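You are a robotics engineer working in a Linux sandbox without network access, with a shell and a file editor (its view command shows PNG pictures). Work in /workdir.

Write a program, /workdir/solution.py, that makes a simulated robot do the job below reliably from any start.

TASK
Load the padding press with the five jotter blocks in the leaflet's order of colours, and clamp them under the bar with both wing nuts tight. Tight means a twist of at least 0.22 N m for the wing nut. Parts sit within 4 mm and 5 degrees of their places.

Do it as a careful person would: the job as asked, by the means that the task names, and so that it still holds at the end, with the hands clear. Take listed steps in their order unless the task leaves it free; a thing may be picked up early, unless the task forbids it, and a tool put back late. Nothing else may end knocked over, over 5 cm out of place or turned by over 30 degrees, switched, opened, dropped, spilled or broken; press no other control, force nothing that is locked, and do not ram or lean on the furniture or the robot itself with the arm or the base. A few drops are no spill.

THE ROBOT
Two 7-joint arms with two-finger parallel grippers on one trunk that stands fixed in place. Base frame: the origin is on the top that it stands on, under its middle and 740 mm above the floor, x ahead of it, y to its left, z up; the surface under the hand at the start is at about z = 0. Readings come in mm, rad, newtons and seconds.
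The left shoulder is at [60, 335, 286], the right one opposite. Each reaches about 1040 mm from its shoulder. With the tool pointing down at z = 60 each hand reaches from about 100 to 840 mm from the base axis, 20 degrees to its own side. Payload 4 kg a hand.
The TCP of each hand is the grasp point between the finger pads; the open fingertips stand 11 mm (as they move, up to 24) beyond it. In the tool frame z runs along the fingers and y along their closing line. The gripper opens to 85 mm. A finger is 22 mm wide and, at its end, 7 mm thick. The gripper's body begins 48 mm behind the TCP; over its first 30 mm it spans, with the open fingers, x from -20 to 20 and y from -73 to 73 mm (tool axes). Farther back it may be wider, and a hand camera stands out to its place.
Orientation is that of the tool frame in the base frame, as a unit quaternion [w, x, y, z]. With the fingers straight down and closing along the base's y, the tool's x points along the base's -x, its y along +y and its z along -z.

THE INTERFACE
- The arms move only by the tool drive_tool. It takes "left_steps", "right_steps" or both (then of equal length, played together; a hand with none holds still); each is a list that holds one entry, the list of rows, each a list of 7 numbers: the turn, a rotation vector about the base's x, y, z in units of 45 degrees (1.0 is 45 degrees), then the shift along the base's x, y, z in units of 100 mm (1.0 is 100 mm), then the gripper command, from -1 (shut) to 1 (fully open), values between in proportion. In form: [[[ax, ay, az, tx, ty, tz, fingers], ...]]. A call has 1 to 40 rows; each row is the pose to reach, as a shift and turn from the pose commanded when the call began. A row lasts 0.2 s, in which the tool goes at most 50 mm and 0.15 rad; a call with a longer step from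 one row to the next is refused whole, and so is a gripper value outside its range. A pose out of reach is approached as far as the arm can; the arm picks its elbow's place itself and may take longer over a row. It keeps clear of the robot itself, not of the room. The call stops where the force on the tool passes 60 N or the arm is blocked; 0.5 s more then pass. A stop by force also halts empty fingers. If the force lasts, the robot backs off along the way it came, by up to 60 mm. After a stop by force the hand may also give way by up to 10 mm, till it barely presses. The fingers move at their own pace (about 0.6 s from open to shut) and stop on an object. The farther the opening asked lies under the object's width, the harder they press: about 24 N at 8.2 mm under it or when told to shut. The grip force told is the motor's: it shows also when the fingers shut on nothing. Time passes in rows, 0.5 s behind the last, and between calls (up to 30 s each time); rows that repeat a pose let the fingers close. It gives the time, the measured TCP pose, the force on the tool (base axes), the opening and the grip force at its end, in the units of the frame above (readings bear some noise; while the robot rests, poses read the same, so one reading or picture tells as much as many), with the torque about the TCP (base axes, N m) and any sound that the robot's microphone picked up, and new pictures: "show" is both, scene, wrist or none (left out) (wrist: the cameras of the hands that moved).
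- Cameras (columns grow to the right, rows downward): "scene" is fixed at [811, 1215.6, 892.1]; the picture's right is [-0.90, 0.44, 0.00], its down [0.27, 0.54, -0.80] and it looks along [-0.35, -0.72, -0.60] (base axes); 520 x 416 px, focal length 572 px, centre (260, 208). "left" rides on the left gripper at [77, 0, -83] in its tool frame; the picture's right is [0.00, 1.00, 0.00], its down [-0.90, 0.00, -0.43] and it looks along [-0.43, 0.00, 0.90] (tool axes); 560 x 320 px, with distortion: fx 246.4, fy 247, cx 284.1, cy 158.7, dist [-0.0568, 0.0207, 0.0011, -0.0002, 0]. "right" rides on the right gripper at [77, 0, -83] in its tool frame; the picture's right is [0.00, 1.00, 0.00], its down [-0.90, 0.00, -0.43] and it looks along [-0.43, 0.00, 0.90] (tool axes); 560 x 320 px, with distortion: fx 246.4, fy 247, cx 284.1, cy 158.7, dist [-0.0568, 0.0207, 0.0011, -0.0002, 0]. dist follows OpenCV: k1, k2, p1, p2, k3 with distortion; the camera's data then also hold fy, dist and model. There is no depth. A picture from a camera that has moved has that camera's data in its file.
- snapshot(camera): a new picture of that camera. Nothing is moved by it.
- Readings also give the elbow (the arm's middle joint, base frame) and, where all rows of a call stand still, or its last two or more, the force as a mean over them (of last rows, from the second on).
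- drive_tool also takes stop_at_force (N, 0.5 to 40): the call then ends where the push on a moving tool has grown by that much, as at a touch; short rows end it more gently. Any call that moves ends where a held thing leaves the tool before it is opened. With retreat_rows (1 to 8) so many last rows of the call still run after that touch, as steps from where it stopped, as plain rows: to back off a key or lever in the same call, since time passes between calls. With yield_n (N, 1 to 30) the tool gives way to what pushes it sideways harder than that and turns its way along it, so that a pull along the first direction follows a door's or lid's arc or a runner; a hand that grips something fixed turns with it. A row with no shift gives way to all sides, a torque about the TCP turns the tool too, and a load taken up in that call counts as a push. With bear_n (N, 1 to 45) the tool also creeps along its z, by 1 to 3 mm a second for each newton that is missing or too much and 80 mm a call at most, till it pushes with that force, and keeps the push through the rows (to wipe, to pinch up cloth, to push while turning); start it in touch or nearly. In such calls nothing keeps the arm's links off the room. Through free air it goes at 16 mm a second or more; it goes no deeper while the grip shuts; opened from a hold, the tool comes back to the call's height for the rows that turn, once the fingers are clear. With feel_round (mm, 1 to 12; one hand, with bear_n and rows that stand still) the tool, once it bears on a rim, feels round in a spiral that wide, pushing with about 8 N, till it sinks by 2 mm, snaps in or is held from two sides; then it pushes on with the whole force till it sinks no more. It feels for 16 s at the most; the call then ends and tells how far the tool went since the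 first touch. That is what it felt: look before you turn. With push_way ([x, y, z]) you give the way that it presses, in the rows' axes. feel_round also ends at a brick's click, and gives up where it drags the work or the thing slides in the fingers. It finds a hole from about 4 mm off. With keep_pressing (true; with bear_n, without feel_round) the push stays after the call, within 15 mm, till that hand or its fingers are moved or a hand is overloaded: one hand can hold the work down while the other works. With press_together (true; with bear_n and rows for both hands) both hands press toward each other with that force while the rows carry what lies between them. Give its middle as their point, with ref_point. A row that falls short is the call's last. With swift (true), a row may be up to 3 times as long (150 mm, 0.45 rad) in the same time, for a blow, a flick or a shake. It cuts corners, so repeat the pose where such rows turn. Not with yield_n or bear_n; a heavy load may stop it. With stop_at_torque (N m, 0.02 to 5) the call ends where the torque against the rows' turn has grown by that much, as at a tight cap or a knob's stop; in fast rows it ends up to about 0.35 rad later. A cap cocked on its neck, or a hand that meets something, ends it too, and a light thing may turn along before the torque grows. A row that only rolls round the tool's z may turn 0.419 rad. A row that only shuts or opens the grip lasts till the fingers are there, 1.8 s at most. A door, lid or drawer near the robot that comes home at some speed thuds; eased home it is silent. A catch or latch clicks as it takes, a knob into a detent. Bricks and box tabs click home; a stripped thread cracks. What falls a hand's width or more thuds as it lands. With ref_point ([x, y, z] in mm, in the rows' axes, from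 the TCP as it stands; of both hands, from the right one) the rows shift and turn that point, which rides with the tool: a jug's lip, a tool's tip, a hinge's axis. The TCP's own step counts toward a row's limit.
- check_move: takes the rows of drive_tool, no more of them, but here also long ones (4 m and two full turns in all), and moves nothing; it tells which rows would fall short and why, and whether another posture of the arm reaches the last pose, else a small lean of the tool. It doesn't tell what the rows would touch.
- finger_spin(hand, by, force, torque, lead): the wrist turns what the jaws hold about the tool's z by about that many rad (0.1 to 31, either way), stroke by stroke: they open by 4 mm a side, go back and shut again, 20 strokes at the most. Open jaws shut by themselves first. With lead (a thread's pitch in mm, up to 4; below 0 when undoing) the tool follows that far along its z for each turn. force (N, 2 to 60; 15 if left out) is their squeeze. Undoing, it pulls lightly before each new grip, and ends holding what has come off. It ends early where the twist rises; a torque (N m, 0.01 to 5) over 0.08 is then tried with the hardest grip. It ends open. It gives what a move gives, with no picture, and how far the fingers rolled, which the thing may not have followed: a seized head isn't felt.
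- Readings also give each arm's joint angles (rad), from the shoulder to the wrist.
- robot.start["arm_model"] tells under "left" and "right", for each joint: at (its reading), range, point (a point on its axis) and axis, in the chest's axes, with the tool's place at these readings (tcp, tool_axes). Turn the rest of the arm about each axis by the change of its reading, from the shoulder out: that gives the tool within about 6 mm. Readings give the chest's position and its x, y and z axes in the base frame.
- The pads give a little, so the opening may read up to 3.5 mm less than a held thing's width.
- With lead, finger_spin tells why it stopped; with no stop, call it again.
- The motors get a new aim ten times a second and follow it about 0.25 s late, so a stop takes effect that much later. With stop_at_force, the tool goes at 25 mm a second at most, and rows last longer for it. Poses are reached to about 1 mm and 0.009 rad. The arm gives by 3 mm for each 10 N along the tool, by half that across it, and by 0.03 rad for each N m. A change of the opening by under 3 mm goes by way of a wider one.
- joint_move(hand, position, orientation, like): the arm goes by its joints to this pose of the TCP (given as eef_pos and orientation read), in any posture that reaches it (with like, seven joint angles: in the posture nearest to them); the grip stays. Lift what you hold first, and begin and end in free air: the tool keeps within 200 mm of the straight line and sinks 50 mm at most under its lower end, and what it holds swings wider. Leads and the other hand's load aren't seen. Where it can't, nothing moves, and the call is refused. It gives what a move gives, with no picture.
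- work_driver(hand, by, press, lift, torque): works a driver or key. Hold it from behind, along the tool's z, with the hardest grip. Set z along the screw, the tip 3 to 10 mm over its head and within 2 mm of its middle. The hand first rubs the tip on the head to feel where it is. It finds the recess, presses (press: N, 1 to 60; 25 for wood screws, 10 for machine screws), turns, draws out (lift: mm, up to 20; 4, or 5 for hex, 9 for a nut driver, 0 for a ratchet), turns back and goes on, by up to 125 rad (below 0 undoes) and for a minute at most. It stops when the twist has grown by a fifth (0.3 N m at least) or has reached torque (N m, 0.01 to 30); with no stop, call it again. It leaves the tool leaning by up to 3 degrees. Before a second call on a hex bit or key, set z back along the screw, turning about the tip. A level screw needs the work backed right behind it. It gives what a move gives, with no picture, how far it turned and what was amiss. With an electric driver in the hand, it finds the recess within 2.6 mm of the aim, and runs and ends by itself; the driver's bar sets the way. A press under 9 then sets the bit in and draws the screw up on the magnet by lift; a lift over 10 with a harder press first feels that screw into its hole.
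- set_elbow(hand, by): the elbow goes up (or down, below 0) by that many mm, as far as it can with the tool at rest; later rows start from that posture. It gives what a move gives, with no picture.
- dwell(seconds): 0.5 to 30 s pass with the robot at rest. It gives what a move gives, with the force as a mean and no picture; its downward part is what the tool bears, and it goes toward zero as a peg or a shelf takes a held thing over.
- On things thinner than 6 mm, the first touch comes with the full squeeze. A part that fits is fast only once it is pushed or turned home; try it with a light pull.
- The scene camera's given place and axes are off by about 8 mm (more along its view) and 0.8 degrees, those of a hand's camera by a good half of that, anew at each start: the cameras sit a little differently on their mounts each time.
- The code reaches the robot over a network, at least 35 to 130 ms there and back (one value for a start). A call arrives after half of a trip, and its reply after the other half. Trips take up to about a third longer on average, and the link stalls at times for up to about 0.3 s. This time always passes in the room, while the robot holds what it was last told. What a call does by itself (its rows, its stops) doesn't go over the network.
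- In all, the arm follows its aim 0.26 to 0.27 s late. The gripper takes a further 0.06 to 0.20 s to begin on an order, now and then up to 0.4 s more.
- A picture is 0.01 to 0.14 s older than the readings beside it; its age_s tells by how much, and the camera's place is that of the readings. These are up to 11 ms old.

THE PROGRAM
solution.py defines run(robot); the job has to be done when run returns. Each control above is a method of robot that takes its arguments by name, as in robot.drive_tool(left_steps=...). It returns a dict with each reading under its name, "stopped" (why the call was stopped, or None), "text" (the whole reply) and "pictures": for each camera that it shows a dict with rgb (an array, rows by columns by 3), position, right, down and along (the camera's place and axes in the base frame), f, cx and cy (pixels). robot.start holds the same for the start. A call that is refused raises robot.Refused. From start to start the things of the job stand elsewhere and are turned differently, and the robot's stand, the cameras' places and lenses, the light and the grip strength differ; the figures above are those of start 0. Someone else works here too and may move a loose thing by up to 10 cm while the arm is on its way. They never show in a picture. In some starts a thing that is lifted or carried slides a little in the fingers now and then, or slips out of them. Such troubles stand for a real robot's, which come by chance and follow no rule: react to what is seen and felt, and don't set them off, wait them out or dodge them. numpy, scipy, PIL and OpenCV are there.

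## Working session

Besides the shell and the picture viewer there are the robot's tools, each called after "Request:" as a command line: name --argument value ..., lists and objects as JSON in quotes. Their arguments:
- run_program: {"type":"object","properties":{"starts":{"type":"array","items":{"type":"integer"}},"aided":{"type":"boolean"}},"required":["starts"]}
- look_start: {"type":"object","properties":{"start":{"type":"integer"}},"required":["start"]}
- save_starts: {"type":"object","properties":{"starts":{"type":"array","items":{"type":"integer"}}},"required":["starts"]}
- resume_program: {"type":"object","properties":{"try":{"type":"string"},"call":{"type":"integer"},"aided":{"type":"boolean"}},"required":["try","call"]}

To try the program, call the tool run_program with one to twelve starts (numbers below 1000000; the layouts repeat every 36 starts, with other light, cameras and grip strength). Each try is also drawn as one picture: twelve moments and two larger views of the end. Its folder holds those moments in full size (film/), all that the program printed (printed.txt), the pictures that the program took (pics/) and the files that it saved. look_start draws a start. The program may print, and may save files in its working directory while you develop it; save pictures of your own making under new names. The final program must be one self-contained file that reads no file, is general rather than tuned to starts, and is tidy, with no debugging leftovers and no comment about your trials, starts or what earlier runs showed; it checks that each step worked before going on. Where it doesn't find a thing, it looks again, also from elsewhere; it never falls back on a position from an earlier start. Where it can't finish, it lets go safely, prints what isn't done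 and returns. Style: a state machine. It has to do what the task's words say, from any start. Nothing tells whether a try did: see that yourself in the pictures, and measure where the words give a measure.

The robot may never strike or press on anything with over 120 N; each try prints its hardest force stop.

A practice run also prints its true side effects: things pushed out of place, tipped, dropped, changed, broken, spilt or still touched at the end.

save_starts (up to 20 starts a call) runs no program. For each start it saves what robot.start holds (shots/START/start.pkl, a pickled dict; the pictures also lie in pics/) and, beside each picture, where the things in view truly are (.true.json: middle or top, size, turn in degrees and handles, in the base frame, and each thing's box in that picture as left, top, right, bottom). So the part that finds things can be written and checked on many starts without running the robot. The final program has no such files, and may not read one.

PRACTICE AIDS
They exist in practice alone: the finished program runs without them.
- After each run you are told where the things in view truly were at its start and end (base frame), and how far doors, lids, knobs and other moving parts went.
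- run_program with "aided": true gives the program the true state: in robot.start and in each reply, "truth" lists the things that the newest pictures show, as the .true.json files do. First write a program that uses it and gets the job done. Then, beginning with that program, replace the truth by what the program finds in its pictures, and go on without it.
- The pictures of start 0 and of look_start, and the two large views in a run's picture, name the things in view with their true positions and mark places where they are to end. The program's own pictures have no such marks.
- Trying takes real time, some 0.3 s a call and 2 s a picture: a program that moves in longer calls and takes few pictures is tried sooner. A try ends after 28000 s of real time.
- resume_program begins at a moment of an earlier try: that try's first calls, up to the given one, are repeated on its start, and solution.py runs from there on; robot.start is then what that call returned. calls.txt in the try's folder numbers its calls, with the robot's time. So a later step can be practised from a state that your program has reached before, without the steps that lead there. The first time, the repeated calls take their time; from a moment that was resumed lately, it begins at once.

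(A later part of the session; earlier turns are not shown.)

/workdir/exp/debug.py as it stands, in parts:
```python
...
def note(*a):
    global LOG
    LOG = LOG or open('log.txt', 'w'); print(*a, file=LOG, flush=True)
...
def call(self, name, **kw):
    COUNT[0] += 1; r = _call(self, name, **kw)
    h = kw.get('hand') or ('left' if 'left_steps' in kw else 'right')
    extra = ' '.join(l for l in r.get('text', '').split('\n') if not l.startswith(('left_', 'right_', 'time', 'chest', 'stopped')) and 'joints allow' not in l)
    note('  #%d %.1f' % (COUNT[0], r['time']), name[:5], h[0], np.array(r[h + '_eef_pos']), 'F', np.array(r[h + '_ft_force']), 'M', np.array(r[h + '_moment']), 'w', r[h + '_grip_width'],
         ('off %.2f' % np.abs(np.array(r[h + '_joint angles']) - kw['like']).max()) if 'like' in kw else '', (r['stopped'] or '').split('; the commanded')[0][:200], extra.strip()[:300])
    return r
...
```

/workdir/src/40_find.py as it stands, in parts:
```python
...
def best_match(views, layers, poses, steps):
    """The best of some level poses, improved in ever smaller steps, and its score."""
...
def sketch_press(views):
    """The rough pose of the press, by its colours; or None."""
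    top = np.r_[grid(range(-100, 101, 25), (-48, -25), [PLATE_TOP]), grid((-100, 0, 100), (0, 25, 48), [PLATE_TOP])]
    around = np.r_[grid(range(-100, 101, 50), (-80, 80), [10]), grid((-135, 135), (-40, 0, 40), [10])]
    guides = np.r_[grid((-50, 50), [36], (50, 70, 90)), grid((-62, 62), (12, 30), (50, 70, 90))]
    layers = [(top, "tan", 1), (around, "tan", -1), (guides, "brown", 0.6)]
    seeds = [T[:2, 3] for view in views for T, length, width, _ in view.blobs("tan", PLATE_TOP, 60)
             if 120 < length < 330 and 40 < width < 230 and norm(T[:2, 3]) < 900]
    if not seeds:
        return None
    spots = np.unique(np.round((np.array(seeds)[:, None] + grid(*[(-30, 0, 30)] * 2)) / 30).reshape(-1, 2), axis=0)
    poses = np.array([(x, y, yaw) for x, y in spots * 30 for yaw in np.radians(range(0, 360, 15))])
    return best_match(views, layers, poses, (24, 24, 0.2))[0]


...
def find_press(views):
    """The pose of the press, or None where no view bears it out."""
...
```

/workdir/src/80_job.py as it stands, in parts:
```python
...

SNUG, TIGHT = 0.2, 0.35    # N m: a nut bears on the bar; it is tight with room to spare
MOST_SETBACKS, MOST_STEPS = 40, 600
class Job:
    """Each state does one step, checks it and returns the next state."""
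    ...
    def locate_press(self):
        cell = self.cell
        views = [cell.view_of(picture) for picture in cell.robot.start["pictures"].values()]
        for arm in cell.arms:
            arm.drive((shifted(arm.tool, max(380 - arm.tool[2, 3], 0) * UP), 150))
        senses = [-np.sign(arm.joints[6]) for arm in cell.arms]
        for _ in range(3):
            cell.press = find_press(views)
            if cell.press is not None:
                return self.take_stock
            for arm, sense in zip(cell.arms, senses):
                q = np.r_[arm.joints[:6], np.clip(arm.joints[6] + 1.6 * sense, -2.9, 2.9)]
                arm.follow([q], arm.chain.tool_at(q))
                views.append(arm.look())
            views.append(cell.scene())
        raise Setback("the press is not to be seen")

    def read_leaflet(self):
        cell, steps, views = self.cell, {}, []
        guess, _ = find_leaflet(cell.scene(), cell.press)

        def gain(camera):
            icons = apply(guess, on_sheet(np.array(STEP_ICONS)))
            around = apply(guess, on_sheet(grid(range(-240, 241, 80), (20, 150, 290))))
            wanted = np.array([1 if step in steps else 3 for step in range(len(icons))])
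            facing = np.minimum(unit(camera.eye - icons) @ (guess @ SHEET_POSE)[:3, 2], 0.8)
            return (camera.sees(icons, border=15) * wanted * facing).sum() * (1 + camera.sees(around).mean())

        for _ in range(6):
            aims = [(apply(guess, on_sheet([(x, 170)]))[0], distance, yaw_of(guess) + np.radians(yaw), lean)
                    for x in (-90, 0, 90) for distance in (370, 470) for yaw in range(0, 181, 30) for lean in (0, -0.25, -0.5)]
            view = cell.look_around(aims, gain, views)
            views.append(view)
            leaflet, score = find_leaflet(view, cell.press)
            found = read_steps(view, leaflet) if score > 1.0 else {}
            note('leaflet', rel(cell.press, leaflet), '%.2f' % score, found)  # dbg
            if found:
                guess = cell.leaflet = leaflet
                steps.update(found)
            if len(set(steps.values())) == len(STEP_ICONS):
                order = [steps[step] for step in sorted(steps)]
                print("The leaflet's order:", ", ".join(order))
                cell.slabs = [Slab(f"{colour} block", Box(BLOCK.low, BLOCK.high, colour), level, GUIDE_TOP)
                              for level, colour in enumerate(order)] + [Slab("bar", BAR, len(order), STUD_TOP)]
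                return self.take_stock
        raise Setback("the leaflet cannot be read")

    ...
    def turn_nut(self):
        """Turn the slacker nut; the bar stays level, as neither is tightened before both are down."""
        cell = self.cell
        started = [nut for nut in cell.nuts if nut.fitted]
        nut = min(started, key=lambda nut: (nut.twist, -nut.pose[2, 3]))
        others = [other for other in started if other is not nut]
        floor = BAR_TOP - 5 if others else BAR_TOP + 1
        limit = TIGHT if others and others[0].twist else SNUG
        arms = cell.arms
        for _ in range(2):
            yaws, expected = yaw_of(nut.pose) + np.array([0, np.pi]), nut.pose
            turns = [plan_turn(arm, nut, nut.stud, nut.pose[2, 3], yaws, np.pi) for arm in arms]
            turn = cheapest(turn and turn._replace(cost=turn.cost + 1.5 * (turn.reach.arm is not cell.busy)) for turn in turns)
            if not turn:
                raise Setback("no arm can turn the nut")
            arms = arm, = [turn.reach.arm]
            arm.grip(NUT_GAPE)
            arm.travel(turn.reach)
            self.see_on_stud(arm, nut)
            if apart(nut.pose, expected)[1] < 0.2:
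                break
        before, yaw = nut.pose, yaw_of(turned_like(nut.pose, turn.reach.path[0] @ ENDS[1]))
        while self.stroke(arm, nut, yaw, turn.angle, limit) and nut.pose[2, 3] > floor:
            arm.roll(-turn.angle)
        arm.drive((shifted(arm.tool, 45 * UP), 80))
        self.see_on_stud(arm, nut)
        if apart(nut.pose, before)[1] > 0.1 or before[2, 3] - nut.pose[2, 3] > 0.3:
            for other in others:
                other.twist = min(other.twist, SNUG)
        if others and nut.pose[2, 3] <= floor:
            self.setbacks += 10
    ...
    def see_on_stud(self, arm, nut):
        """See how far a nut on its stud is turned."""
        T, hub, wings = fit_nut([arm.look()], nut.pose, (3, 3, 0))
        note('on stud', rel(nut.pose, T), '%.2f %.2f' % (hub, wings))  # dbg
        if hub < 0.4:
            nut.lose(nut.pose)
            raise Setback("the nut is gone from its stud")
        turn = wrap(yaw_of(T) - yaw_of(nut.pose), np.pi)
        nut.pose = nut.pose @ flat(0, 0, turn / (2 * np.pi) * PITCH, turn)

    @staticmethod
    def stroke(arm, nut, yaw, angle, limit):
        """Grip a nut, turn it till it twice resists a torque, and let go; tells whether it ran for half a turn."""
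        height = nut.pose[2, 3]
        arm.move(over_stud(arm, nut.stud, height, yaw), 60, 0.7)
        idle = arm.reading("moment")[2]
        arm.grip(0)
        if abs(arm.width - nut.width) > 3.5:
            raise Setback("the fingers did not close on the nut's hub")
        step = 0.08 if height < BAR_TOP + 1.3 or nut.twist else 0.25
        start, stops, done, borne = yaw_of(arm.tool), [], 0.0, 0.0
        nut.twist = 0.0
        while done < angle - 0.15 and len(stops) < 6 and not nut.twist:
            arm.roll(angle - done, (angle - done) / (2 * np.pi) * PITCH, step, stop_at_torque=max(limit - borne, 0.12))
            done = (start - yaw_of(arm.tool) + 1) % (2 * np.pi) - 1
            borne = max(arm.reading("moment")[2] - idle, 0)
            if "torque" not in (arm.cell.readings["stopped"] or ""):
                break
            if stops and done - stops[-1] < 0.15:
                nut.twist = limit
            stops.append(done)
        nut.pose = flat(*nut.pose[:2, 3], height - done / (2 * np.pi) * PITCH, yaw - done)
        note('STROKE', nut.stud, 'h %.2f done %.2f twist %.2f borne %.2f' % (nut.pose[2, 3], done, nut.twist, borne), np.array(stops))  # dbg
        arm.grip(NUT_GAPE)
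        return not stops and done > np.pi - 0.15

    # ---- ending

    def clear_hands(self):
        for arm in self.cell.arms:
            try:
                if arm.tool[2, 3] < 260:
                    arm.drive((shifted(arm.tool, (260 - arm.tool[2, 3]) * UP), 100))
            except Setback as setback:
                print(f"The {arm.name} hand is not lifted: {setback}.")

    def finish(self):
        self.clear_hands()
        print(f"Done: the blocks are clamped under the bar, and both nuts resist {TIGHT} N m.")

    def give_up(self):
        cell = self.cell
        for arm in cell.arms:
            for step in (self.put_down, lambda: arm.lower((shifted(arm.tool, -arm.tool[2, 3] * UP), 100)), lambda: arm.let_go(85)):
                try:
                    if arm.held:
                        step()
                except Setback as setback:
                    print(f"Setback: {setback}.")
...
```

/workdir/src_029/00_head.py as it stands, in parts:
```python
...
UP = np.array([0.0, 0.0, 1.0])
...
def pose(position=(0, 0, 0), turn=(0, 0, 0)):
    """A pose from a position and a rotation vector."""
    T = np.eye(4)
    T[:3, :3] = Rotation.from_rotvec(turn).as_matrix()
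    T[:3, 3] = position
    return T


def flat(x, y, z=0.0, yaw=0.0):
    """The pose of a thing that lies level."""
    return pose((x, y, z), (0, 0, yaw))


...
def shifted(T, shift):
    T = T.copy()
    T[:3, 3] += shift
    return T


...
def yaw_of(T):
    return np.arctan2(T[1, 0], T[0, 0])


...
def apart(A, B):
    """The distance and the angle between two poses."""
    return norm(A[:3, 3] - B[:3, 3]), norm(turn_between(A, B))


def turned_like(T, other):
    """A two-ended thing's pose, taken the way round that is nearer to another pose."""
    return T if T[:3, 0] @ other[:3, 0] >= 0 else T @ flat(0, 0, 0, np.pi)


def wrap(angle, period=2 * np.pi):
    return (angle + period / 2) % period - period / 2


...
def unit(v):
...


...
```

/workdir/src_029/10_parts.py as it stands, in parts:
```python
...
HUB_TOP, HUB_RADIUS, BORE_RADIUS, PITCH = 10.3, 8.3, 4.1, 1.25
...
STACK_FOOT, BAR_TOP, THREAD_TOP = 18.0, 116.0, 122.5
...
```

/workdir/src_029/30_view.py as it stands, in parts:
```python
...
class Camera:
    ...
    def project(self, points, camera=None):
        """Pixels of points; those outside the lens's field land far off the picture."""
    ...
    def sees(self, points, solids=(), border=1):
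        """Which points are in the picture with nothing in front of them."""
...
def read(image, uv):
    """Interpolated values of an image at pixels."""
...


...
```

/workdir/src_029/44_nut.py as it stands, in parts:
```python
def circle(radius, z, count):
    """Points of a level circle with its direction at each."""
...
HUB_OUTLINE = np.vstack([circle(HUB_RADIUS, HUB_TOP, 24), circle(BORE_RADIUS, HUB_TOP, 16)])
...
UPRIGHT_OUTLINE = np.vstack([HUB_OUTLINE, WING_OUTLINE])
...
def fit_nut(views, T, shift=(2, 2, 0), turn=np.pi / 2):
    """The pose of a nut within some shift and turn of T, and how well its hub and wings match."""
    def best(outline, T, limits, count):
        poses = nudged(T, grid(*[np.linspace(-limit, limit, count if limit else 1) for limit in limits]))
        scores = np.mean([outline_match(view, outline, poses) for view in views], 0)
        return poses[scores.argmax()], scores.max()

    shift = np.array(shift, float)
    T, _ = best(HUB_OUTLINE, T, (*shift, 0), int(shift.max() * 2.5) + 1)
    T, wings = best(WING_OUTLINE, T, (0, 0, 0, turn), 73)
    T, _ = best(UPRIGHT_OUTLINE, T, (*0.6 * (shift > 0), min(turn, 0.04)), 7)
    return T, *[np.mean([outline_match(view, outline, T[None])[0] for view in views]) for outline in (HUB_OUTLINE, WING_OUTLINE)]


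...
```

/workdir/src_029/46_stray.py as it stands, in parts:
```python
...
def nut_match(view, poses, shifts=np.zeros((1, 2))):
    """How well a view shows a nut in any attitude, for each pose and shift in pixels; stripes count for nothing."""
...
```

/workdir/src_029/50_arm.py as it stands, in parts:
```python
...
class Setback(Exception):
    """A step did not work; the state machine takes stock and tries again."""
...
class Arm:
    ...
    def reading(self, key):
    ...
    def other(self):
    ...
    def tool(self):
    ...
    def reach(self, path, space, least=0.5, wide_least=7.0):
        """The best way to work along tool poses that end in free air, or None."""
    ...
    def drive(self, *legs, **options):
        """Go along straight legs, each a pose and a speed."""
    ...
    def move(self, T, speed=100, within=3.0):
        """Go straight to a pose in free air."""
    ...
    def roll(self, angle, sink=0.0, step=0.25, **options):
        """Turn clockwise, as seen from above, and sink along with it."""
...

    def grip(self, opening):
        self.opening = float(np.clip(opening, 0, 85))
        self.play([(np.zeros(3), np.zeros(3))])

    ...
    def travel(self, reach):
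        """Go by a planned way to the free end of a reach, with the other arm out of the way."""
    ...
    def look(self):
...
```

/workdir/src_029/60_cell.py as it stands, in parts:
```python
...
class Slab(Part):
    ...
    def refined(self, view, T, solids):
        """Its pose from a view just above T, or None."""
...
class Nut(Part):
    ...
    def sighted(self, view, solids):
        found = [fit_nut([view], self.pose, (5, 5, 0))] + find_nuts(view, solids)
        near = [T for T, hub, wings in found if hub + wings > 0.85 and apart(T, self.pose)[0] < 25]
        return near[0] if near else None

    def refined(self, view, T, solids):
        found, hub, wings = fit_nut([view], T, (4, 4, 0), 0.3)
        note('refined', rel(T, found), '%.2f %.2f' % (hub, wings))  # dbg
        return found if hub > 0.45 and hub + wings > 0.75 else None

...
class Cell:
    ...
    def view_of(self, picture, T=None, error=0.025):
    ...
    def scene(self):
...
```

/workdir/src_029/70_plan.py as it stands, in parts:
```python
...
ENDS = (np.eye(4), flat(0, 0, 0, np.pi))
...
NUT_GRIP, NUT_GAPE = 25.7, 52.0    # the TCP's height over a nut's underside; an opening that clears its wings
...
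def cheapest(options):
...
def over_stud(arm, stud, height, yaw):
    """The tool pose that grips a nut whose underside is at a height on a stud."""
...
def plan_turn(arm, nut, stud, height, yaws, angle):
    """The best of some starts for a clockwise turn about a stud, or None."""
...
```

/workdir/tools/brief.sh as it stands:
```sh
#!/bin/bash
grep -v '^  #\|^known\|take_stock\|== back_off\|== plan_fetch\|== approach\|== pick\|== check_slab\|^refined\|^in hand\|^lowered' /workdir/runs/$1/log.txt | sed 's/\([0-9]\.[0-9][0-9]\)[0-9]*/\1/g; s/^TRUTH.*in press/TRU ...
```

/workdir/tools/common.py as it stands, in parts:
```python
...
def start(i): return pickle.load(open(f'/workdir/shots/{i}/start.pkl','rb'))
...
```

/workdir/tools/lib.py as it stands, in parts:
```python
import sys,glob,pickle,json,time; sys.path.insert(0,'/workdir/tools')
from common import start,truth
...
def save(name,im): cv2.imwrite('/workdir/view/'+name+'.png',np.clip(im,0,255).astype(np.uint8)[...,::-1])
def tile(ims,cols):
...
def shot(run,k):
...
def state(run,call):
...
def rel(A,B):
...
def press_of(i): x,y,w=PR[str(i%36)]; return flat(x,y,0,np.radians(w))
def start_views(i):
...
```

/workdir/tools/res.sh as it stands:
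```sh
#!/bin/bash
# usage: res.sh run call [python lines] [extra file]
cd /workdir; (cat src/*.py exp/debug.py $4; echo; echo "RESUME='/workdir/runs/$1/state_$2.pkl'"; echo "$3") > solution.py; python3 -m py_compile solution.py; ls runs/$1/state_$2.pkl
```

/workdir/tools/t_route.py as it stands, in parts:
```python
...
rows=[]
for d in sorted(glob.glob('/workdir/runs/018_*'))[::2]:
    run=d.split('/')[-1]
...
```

View /workdir/view/a.png

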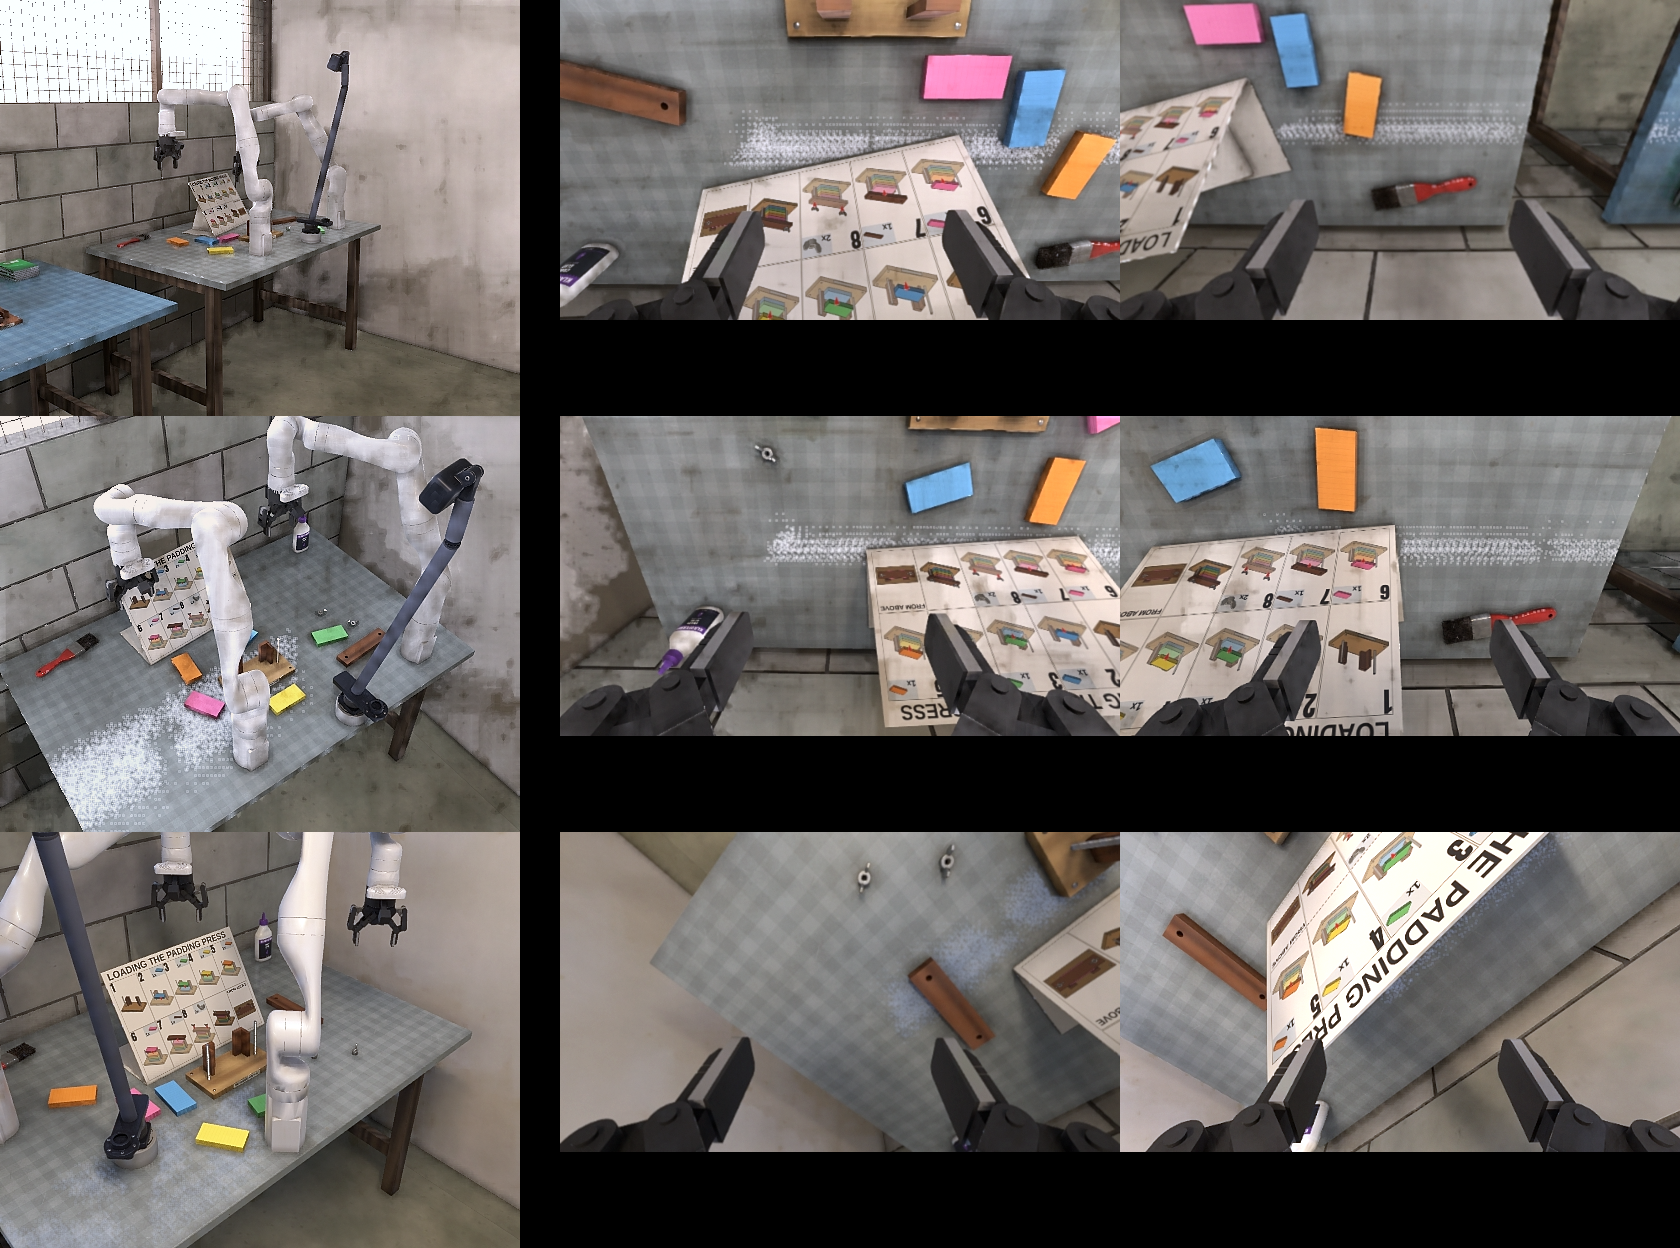

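```bash
cd /workdir && export OMP_NUM_THREADS=1 OPENBLAS_NUM_THREADS=1 && cat > /tmp/t.py <<'E'
import sys,re; sys.path.insert(0,'/workdir/tools')
from lib import *
import lib
bm=lib.best_match; last=[0]
def b2(*a):
    r=bm(*a); last[0]=r; return r
lib.best_match=b2
out=[]
for i in range(36):
    T=find_press(start_views(i)); R,s=last[0]; out.append('%d:%.2f,%d/%d%s'%(i,s,apart(R,press_of(i))[0],np.degrees(apart(R,press_of(i))[1]),'N'*(T is None)))
print(' '.join(out))
for d in sorted(glob.glob('/workdir/runs/029_*')+glob.glob('/workdir/runs/018_*')):
    run=d.split('/')[-1]; L=open(d+'/log.txt').read()
    ks=[int(k) for k in re.findall(r'picture (\d+)',L[L.index('== calibrate'):L.index('\ncalib ')])]
    R=sketch_press([shot(run,k) for k in ks]); print('%.2f'%last[0][1],end=' ')
    ks=[int(k) for k in re.findall(r'picture (\d+)',L[:L.index('== read_leaflet')])]
    if len(ks)>3: T=find_press([shot(run,k) for k in ks]); print('(',run,len(ks),'%.2f'%last[0][1],T is not None and '%d'%apart(T,press_of(int(run.split('start')[1])))[0],')',end=' ')
E
timeout 500 python3 /tmp/t.py
```

```text
0:1.38,14/6 1:1.11,12/0 2:1.44,4/1 3:1.18,1/3 4:1.36,17/7 5:1.32,5/0 6:1.38,32/2 7:1.37,7/2 8:0.99,6/2 9:1.26,13/0 10:1.25,9/0 11:1.16,6/0 12:1.35,4/4 13:1.26,8/1 14:1.20,11/5 15:1.10,12/4 16:1.26,12/3 17:1.29,3/0 18:1.09,21/7 19:1.14,24/0 20:0.69,24/161 21:1.29,7/2 22:1.23,3/1 23:1.25,3/2 24:0.52,162/80N 25:1.17,16/8 26:1.40,7/2 27:1.38,12/1 28:1.31,5/1 29:1.43,2/2 30:1.30,8/1 31:1.24,0/1 32:1.27,1/1 33:1.32,3/0 34:1.38,7/1 35:1.21,41/2N
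1.45 1.44 1.46 ( 018_start20 6 1.16 5 ) 1.45 ( 018_start21 6 1.40 7 ) 1.45 ( 018_start24 6 1.38 4 ) 1.44 1.47 1.49 1.45 1.44 1.46 1.47 1.38 1.48 1.30 1.48 ( 029_start15 6 1.24 6 ) 1.48 1.45 1.44 1.45 1.43 1.42 1.44 1.49 
```

```bash
cd /workdir && export OMP_NUM_THREADS=1 OPENBLAS_NUM_THREADS=1 && python3 - <<'E'
p='src/40_find.py'; s=open(p).read()
s=s.replace('''    return best_match(views, layers, poses, (24, 24, 0.2))[0]
''','''    T, score = best_match(views, layers, poses, (24, 24, 0.2))
    return T if score > 0.9 else None
''')
open(p,'w').write(s)
p='src/80_job.py'; s=open(p).read()
s=s.replace('''        views = [cell.view_of(picture) for picture in cell.robot.start["pictures"].values()]
        for arm in cell.arms:
            arm.drive((shifted(arm.tool, max(380 - arm.tool[2, 3], 0) * UP), 150))
''','''        views = [cell.scene()] + [arm.look() for arm in cell.arms]
        for arm in cell.arms:
            arm.drive((shifted(arm.tool, max(380 - arm.tool[2, 3], 0) * UP), 150))
''')
s=s.replace('''        raise Setback("the leaflet cannot be read")''','''        cell.press = None
        raise Setback("the leaflet cannot be read")''')
open(p,'w').write(s)
E
sed -n '425,535p' runs/029_start27/log.txt | grep -v '^  #.*\(joint\|drive\)\|take_stock\|back_off' | sed 's/\([0-9]\.[0-9][0-9]\)[0-9]*/\1/g' | cut -c1-140;  grep -B8 -A14 "not where" runs/029_start12/log.txt | grep -v '^  #.*\(joint\|drive\)\|take_stock\|back_off' | sed 's/\([0-9]\.[0-9][0-9]\)[0-9]*/\1/g' | cut -c1-140
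```

```text
plan wing nut left -0.6 0 0.0 0.0 0.0 1 4.6 32
== approach  call 278  t 566 wing nut
  #285 picture 54
known
SETBACK the wing nut is not where it was seen
== search  call 286  t 589 wing nut
  #287 picture 55
  #291 picture 56
known
located [74.6 -53.6 0.2 | 0.6 -2.7 133.6] 0.54 False [0.29 0.31 0.54]
  #297 picture 57
known
located [75.0 -54.4 -0.5 | -0.2 1.5 144.0] 0.58 True [0.24 0.53 0.58]
found [75.0 -54.0 0.0 | 0.0 0.0 144.0] False
== plan_fetch  call 297  t 653 wing nut
plan wing nut left -0.75 0 0.0 0.0 0.0 0 3.6 32
== approach  call 297  t 653 wing nut
  #300 picture 58
known
SETBACK the wing nut is not where it was seen
== search  call 301  t 664 wing nut
  #302 picture 59
  #304 picture 60
known
located [75.2 -52.2 -1.1 | 0.0 -12.5 153.0] 0.59 False [0.29 0.32 0.59]
  #306 picture 61
known
located [75.5 -53.6 -0.9 | -5.5 -0.2 141.3] 0.62 True [0.19 0.2  0.62]
found [74.3 -53.2 0.0 | 0.0 0.0 141.4] False
== plan_fetch  call 306  t 681 wing nut
plan wing nut left -0.6 0 0.0 0.0 0.0 0 3.8 32
== approach  call 306  t 681 wing nut
  #309 picture 62
known
SETBACK the wing nut is not where it was seen
== search  call 310  t 694 wing nut
  #311 picture 63
  #314 picture 64
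known
located [76.2 -52.6 0.1 | 0.7 -12.8 135.3] 0.56 False [0.25 0.32 0.56]
  #317 picture 65
known
located [75.4 -54.1 -0.1 | -3.2 -0.2 142.8] 0.66 False [0.3  0.59 0.66]
  #320 picture 66
known
located [74.1 -53.8 -0.9 | 4.8 1.1 122.2] 0.56 True [0.11 0.24 0.56]
found [75.1 -54.1 0.0 | 0.0 0.0 122.2] False
== plan_fetch  call 320  t 716 wing nut
plan wing nut left -0.45 0 0.0 0.0 0.0 0 3.6 32
== approach  call 320  t 716 wing nut
  #323 picture 67
known wi(75 -54 143|0)
hover [-0.1 0.2 0.0 | 0.0 0.0 21.7]
== plan_fetch  call 323  t 726 wing nut
plan wing nut left -0.45 0 0.0 0.0 0.0 0 3.8 32
== approach  call 323  t 726 wing nut
  #326 picture 68
known wi(75 -53 143|0)
hover [-0.4 -0.6 0.0 | 0.0 0.0 -0.8]
== pick  call 326  t 733 wing nut
  #328 picture 69
refined [-3.5 1.8 0.0 | 0.0 0.0 4.9] 0.26 0.17
SETBACK the wing nut does not lie as it did a moment ago
== search  call 329  t 738 wing nut
  #330 picture 70
== approach  call 207  t 374 wing nut
  #213 picture 56
known wi(206 -674 -29|2)
SETBACK the wing nut is not where it was seen
== search  call 214  t 396 wing nut
  #215 picture 57
  #219 picture 58
known wi(206 -674 -29|2)
located [170.3 -317.9 -0.3 | -1.8 -0.9 130.7] 0.57 False [0.25 0.33 0.57]
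  #222 picture 59
```

```bash
cd /workdir && export OMP_NUM_THREADS=1 OPENBLAS_NUM_THREADS=1 && cat > /tmp/t.py <<'E'
import sys,re; sys.path.insert(0,'/workdir/tools')
from lib import *
ims=[]
for run,ks,T in (('029_start27',(54,58,62,67,69),flat(75,-54,0,np.radians(144))),('029_start12',(56,),flat(171,-318,0,np.radians(-61)))):
  for k in ks:
    v=shot(run,k); F,h,w=fit_nut([v],T,(5,5,0)); print(k,rel(T,F),'%.2f %.2f'%(h,w),'d %.0f'%apart(T,v.pose)[0],'elev %.0f'%np.degrees(np.arcsin(unit(v.eye-T[:3,3])[2])),'nm %.2f'%nut_match(v,F[None])[0,0],'%.2f'%nut_match(v,T[None])[0,0])
    im=np.clip(v.rgb,0,255).copy(); im[v.hidden>0]*=(1,.75,.75); u=v.project(T[:3,3]).astype(int); cv2.circle(im,tuple(u),40,(255,0,0),1); ims.append(im)
save('a',tile(ims,3))
E
timeout 500 python3 /tmp/t.py
```

```text
54 [-0.1 -0.6 0.0 | 0.0 0.0 -16.7] 0.45 0.17 d 226 elev 43 nm 0.30 0.21
58 [-0.6 -0.4 0.0 | 0.0 0.0 -2.5] 0.36 0.22 d 221 elev 36 nm 0.19 0.16
62 [-0.4 -0.6 0.0 | 0.0 0.0 -1.7] 0.35 0.37 d 226 elev 44 nm 0.19 0.18
67 [-0.2 0.2 0.0 | 0.0 0.0 0.0] 0.59 0.30 d 231 elev 51 nm 0.29 0.30
69 [-0.8 -0.0 0.0 | 0.0 0.0 -0.8] 0.31 0.39 d 158 elev 45 nm 0.15 0.08
56 [-2.3 0.6 0.0 | 0.0 0.0 0.2] 0.49 0.28 d 221 elev 36 nm 0.38 0.27
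```

View /workdir/view/a.png

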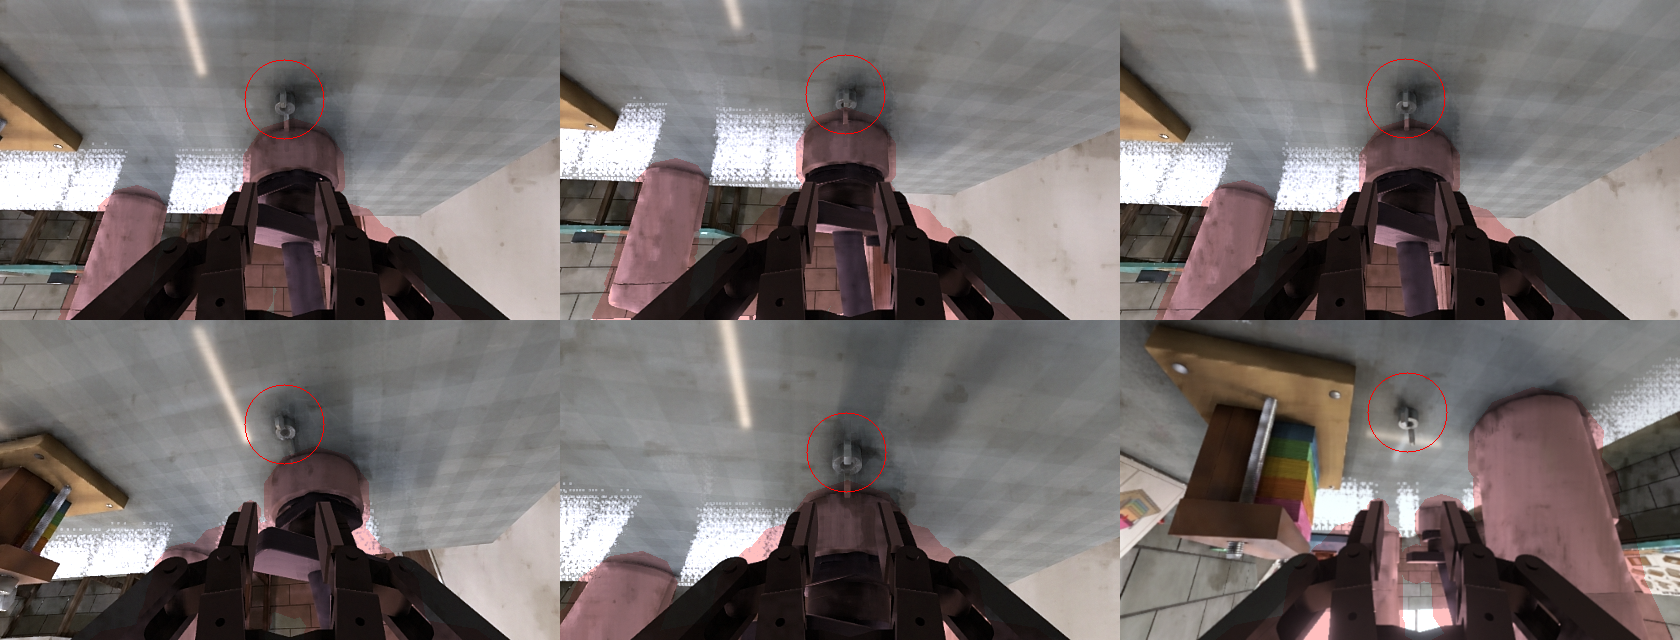

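```bash
cd /workdir && export OMP_NUM_THREADS=1 OPENBLAS_NUM_THREADS=1 && python3 - <<'E'
p='src/44_nut.py'; s=open(p).read()
s=s.replace("T, _ = best(HUB_OUTLINE, T, (*shift, 0), int(shift.max() * 2.5) + 1)","T, _ = best(HUB_OUTLINE if turn > 0.5 else UPRIGHT_OUTLINE, T, (*shift, 0), int(shift.max() * 2.5) + 1)")
open(p,'w').write(s)
E
cat > /tmp/t.py <<'E'
import sys,re; sys.path.insert(0,'/workdir/tools')
from lib import *
rng=np.random.default_rng(0); fake=[]
for run,ks,T in (('029_start27',(54,58,62,67,69),flat(75,-54,0,np.radians(144))),('029_start12',(56,),flat(171,-318,0,np.radians(-61)))):
  for k in ks:
    v=shot(run,k); r=[fit_nut([v],T@flat(*rng.normal(0,1,2),0,rng.normal(0,.04)),(4,4,0),.3) for _ in range(5)]; print(k,[(rel(T,F)[1:9],'%.2f'%(h+w)) for F,h,w in r])
tr=[]
for d in sorted(glob.glob('/workdir/runs/029_*')):
    run=d.split('/')[-1]; L=open(d+'/log.txt').read()
    for call,k in re.findall(r'== pick  call (\d+) .* wing nut\n(?:.*drive.*\n)+.*picture (\d+)',L):
        job,nm=state(run,int(call)); T=job.part.pose; v=shot(run,int(k))
        if T is None: continue
        F,h,w=fit_nut([v],T,(4,4,0),.3); tr.append(h+w)
        for _ in range(12):
            a=rng.uniform(0,6.3); P=shifted(T,rng.uniform(15,70)*np.array([np.cos(a),np.sin(a),0]))
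            if v.sees(P[None,:3,3],border=20)[0]: fake.append(sum(fit_nut([v],P,(4,4,0),.3)[1:]))
print(np.sort(tr)); print(len(fake),np.percentile(fake,[50,90,97,100]))
E
timeout 500 python3 /tmp/t.py
```

```text
54 [('-0.2 -0.', '0.62'), ('-0.7 -0.', '0.58'), ('-0.1 -0.', '0.62'), ('-0.9 -0.', '0.58'), ('-0.7 -0.', '0.58')]
58 [('-0.5 -0.', '0.58'), ('-0.6 -0.', '0.58'), ('-0.6 -0.', '0.58'), ('-0.5 -0.', '0.59'), ('-0.5 -0.', '0.58')]
62 [('-0.2 -0.', '0.72'), ('-0.3 -0.', '0.72'), ('-0.3 -0.', '0.72'), ('0.5 -5.3', '0.53'), ('-0.2 -0.', '0.72')]
67 [('-0.2 0.3', '0.89'), ('-0.2 0.1', '0.89'), ('-0.2 0.2', '0.89'), ('-0.5 0.4', '0.89'), ('-0.7 0.5', '0.89')]
69 [('-1.0 0.6', '0.61'), ('-0.7 -0.', '0.70'), ('-0.8 -0.', '0.69'), ('-0.8 -0.', '0.69'), ('-0.9 0.3', '0.67')]
56 [('-2.4 0.7', '0.77'), ('-2.1 0.3', '0.80'), ('-2.2 0.5', '0.80'), ('-2.3 0.6', '0.77'), ('-2.4 0.4', '0.76')]
[0.69 0.96 0.98 1.04 1.08 1.14 1.14 1.15 1.19 1.2  1.21 1.25 1.26 1.26 1.26 1.26 1.26 1.27 1.27 1.27 1.28 1.28 1.32 1.33 1.33 1.34 1.35 1.35 1.36 1.36 1.37 1.39 1.39
 1.39 1.39 1.39 1.4  1.42 1.47]
395 [0.14 0.3  0.37 0.58]
```

```bash
cd /workdir && export OMP_NUM_THREADS=1 OPENBLAS_NUM_THREADS=1 && python3 - <<'E'
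p='src/60_cell.py'; s=open(p).read()
s=s.replace("        return near[0] if near else None\n","        return near[0] if near else self.refined(view, self.pose, solids)\n")
s=s.replace("return found if hub > 0.45 and hub + wings > 0.75 else None","return found if hub + wings > 0.54 else None")
open(p,'w').write(s)
E
cat > exp/breakaway.py <<'E'

# practice only: hold each nut with a slowly growing torque and look whether it turns
def finish(self):
    c = self.cell
    for nut in c.nuts:
        yaws = yaw_of(nut.pose) + np.array([0, np.pi])
        turn = cheapest(plan_turn(arm, nut, nut.stud, nut.pose[2, 3], yaws, 2.0) for arm in c.arms); arm = turn.reach.arm
        arm.grip(NUT_GAPE); arm.travel(turn.reach); self.see_on_stud(arm, nut)
        for goal in (0.25, 0.33, 0.45, 0.6):
            before = nut.pose; yaw = yaw_of(turned_like(nut.pose, turn.reach.path[0] @ ENDS[1]))
            arm.move(over_stud(arm, nut.stud, nut.pose[2, 3], yaw), 60, 0.7)
            idle = c.call('dwell', seconds=1.5, hand=None) if False else c.robot.dwell(seconds=1.5); idle = idle[arm.name + '_moment'][2]
            arm.grip(0); y0 = yaw_of(arm.tool); row = []
            for k in range(40):
                arm.roll(0.1 if k < 3 else 0.025); r = c.robot.dwell(seconds=1.0); m = r[arm.name + '_moment'][2] - idle
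                row.append('%.2f:%.2f' % (wrap(y0 - yaw_of(arm.tool)), m))
                if m > goal or wrap(y0 - yaw_of(arm.tool)) > 1.0: break
            arm.grip(NUT_GAPE); arm.drive((shifted(arm.tool, 45 * UP), 80)); self.see_on_stud(arm, nut)
            print(nut.stud, goal, ' '.join(row), 'nut turned %.1f deg' % np.degrees(apart(before, nut.pose)[1]))
Job.finish = finish
E
grep "== finish" runs/029_start14/log.txt runs/029_start19/log.txt
```

```text
runs/029_start14/log.txt:== finish  call 472  t 926 wing nut
runs/029_start19/log.txt:== finish  call 463  t 940 wing nut
```

```bash
cd /workdir && tools/res.sh 029_start14 472 "" exp/breakaway.py
```

```text
runs/029_start14/state_472.pkl
```

Request:
resume_program --try "029_start14" --call 472

```text
start 14: the program ran to its end; ended at 1345 s after 351 calls; force stops 0; side effects: none; picture: runs/030_start14/film.png
truly, at the start (base frame, mm): jotter block middle [185.0, 101.0, 8.0], turned -85.0 degrees; jotter block middle [32.0, -173.0, 8.0], turned 136.0 degrees; jotter block middle [328.0, 97.0, 8.0], turned -144.0 degrees; jotter block middle [277.0, 346.0, 8.0], turned -164.0 degrees; jotter block middle [54.0, 171.0, 8.0], turned 135.0 degrees; pressing bar middle [263.0, -355.0, 9.0], turned 81.0 degrees; wing nut middle [304.0, -520.0, 11.0], turned 153.0 degrees; wing nut middle [97.0, -450.0, 11.0], turned 6.0 degrees; leaflet middle [553.0, -64.0, 133.0], turned -78.0 degrees
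truly, at the end (base frame, mm): jotter block middle [225.0, -101.0, 25.0], turned 90.0 degrees; jotter block middle [226.0, -100.0, 41.0], turned 90.0 degrees; jotter block middle [225.0, -101.0, 57.0], turned -90.0 degrees; jotter block middle [224.0, -100.0, 73.0], turned 90.0 degrees; jotter block middle [224.0, -99.0, 89.0], turned 90.0 degrees; pressing bar middle [226.0, -100.0, 106.0], turned 90.0 degrees; wing nut middle [225.0, -180.0, 126.0], turned -143.0 degrees; wing nut middle [225.0, -20.0, 126.0], turned -33.0 degrees; leaflet middle [553.0, -64.0, 133.0], turned -78.0 degrees
-80.0 0.25 0.10:0.00 0.20:-0.05 0.30:-0.08 0.33:-0.04 0.35:-0.03 0.37:0.06 0.39:0.08 0.42:0.09 0.44:0.24 0.47:0.20 0.49:0.27 nut turned 0.8 deg
-80.0 0.33 0.10:-0.03 0.20:-0.09 0.30:-0.12 0.32:-0.06 0.35:-0.06 0.37:0.04 0.40:0.04 0.42:0.05 0.44:0.08 0.46:0.14 0.49:0.28 0.51:0.31 0.54:0.35 nut turned 0.8 deg
-80.0 0.45 0.09:0.05 0.20:0.06 0.30:-0.03 0.32:-0.06 0.35:0.01 0.37:0.00 0.40:0.04 0.42:0.06 0.44:0.22 0.46:0.23 0.49:0.15 0.51:0.24 0.53:0.30 0.55:0.45 0.57:0.59 nut turned 0.8 deg
-80.0 0.6 0.10:-0.08 0.20:-0.04 0.30:-0.07 0.33:-0.05 0.35:-0.08 0.37:0.00 0.40:0.03 0.42:0.05 0.45:0.20 0.47:0.14 0.49:0.22 0.52:0.30 0.54:0.38 0.56:0.57 0.58:0.74 nut turned 0.0 deg
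80.0 0.25 0.09:-0.02 0.20:-0.05 0.30:-0.06 0.32:0.02 0.35:0.05 0.37:0.06 0.39:0.14 0.41:0.10 0.44:0.19 0.46:0.19 0.49:0.14 0.51:0.23 0.53:0.22 0.56:0.16 0.58:0.26 nut turned 4.2 deg
80.0 0.33 0.10:-0.03 0.20:-0.14 0.30:-0.06 0.32:-0.21 0.35:-0.07 0.37:0.06 0.39:0.02 0.42:0.16 0.44:0.14 0.47:0.11 0.49:0.11 0.52:0.16 0.54:0.22 0.56:0.17 0.59:0.12 0.61:0.16 0.64:0.18 0.66:0.23 0.69:0.27 0.71:0.22 0.73:0.25 0.76:0.25 0.78:0.25 0.81:0.24 0.83:0.30 0.86:0.31 0.88:0.24 0.91:0.35 nut turned 22.5 deg
80.0 0.45 0.10:0.03 0.20:-0.05 0.30:-0.09 0.33:-0.11 0.35:-0.06 0.37:0.02 0.39:0.07 0.41:0.17 0.44:0.18 0.46:0.20 0.49:0.21 0.51:0.21 0.54:0.24 0.56:0.33 0.58:0.26 0.61:0.29 0.63:0.33 0.66:0.39 0.69:0.43 0.71:0.33 0.74:0.38 0.75:0.40 0.78:0.35 0.81:0.39 0.83:0.53 nut turned 16.7 deg
80.0 0.6 0.10:0.01 0.20:-0.01 0.30:-0.16 0.32:-0.07 0.35:-0.03 0.37:-0.04 0.40:0.06 0.42:0.16 0.44:0.13 0.46:0.20 0.49:0.23 0.51:0.20 0.53:0.34 0.56:0.23 0.58:0.31 0.61:0.28 0.63:0.38 0.66:0.55 0.67:0.79 nut turned 6.0 deg
cpu 3 calls 674
```

```bash
cd /workdir && python3 - <<'E'
p='src/50_arm.py'; s=open(p).read()
s=s.replace('''    def grip(self, opening):''','''    def twist(self, count):
        """The torque that the resting hand bears against a clockwise turn, as a mean of some readings."""
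        return np.mean([self.cell.call("dwell", seconds=0.5)[f"{self.name}_moment"][2] for _ in range(count)])

    def grip(self, opening):''')
open(p,'w').write(s)
p='src/80_job.py'; s=open(p).read()
s=s.replace("SNUG, TIGHT = 0.2, 0.35    # N m: a nut bears on the bar; it is tight with room to spare","SNUG, TIGHT = 0.2, 0.42    # N m: a nut bears on the bar; it is tight with room to spare")
s=s.replace('''        limit = TIGHT if others and others[0].twist else SNUG
''','')
s=s.replace("self.stroke(arm, nut, yaw, turn.angle, limit)","self.stroke(arm, nut, yaw, turn.angle, any(other.twist for other in others))")
a=s.index("    @staticmethod\n    def stroke"); b=s.index("    # ---- ending")
s=s[:a]+'''    @staticmethod
    def stroke(arm, nut, yaw, angle, tighten):
        """Grip a nut, turn it down and let go; tells whether it ran freely for half a turn.

        It is snug once it twice stops the moving hand, and tight once it holds the resting one.
        """
        height, stops = nut.pose[2, 3], []
        arm.move(over_stud(arm, nut.stud, height, yaw), 60, 0.7)
        idle = arm.twist(5) if tighten and height < BAR_TOP + 1.3 else None
        arm.grip(0)
        if abs(arm.width - nut.width) > 3.5:
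            raise Setback("the fingers did not close on the nut's hub")
        start = yaw_of(arm.tool)

        def turn(by, **options):
            arm.roll(by, by / (2 * np.pi) * PITCH, **options)
            return (start - yaw_of(arm.tool) + 1) % (2 * np.pi) - 1

        done = turn(0.3) if nut.twist else 0.0
        while not nut.twist and done < angle - 0.15 and len(stops) < 6:
            done = turn(angle - done, step=0.08 if height < BAR_TOP + 1.3 else 0.25, stop_at_torque=SNUG)
            if "torque" not in (arm.cell.readings["stopped"] or ""):
                break
            nut.twist = SNUG if stops and done - stops[-1] < 0.15 else 0.0
            stops.append(done)
        trace = []  # dbg
        for _ in range(60) if nut.twist and idle is not None else ():
            borne = arm.reading("moment")[2] - idle
            trace.append('%.2f:%.2f' % (done, borne))  # dbg
            if borne > TIGHT and arm.twist(4) - idle > TIGHT:
                nut.twist = TIGHT
                trace.append('held %.2f' % (arm.twist(4) - idle))  # dbg
            if nut.twist == TIGHT or done > angle - 0.1:
                break
            done = turn(0.02 + 0.13 * np.clip(TIGHT - borne, 0, TIGHT))
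        nut.pose = flat(*nut.pose[:2, 3], height - done / (2 * np.pi) * PITCH, yaw - done)
        note('STROKE', nut.stud, 'h %.2f done %.2f twist %.2f' % (nut.pose[2, 3], done, nut.twist), np.array(stops), *trace)  # dbg
        arm.grip(NUT_GAPE)
        return not stops and not nut.twist and done > np.pi - 0.15

'''+s[b:]
open(p,'w').write(s)
p='exp/debug.py'; s=open(p).read()
s=s.replace("    h = kw.get('hand')","    if name == 'dwell': return r\n    h = kw.get('hand')")
open(p,'w').write(s)
E
grep -n "== turn_nut\|STROKE" runs/029_start14/log.txt | cut -c1-120
```

```text
373:== turn_nut  call 238  t 469 wing nut
388:STROKE -80.0 h 121.19 done 3.14 twist 0.00 borne 0.02 []
396:STROKE -80.0 h 120.57 done 3.15 twist 0.00 borne 0.01 []
404:STROKE -80.0 h 119.94 done 3.15 twist 0.00 borne 0.00 []
411:STROKE -80.0 h 119.32 done 3.14 twist 0.00 borne 0.04 []
417:STROKE -80.0 h 118.69 done 3.14 twist 0.00 borne 0.00 []
425:STROKE -80.0 h 118.07 done 3.14 twist 0.00 borne 0.05 []
432:STROKE -80.0 h 117.44 done 3.15 twist 0.00 borne 0.04 []
440:STROKE -80.0 h 116.81 done 3.15 twist 0.00 borne 0.04 []
510:== turn_nut  call 342  t 667 wing nut
523:STROKE 80.0 h 121.68 done 3.15 twist 0.00 borne 0.08 []
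529:STROKE 80.0 h 121.06 done 3.14 twist 0.00 borne 0.02 []
535:STROKE 80.0 h 120.43 done 3.15 twist 0.00 borne 0.04 []
541:STROKE 80.0 h 119.80 done 3.15 twist 0.00 borne 0.00 []
549:STROKE 80.0 h 119.18 done 3.14 twist 0.00 borne 0.08 []
557:STROKE 80.0 h 118.55 done 3.14 twist 0.00 borne 0.02 []
563:STROKE 80.0 h 117.93 done 3.14 twist 0.00 borne 0.00 []
569:STROKE 80.0 h 117.30 done 3.15 twist 0.00 borne 0.00 []
575:STROKE 80.0 h 116.68 done 3.15 twist 0.00 borne 0.01 []
583:STROKE 80.0 h 116.05 done 3.15 twist 0.00 borne 0.01 []
589:STROKE 80.0 h 115.42 done 3.15 twist 0.00 borne 0.05 []
597:STROKE 80.0 h 115.10 done 1.62 twist 0.20 borne 0.00 [1.56 1.62]
603:== turn_nut  call 419  t 822 wing nut
614:STROKE -80.0 h 116.27 done 3.14 twist 0.00 borne 0.00 []
622:STROKE -80.0 h 115.65 done 3.14 twist 0.00 borne 0.04 []
631:STROKE -80.0 h 115.08 done 2.84 twist 0.35 borne 0.11 [2.83 2.84]
637:== turn_nut  call 446  t 885 wing nut
649:STROKE 80.0 h 115.08 done 0.55 twist 0.35 borne 0.09 [0.53 0.55]
655:== turn_nut  call 459  t 906 wing nut
667:STROKE -80.0 h 115.09 done 0.49 twist 0.35 borne 0.15 [0.47 0.49]
```

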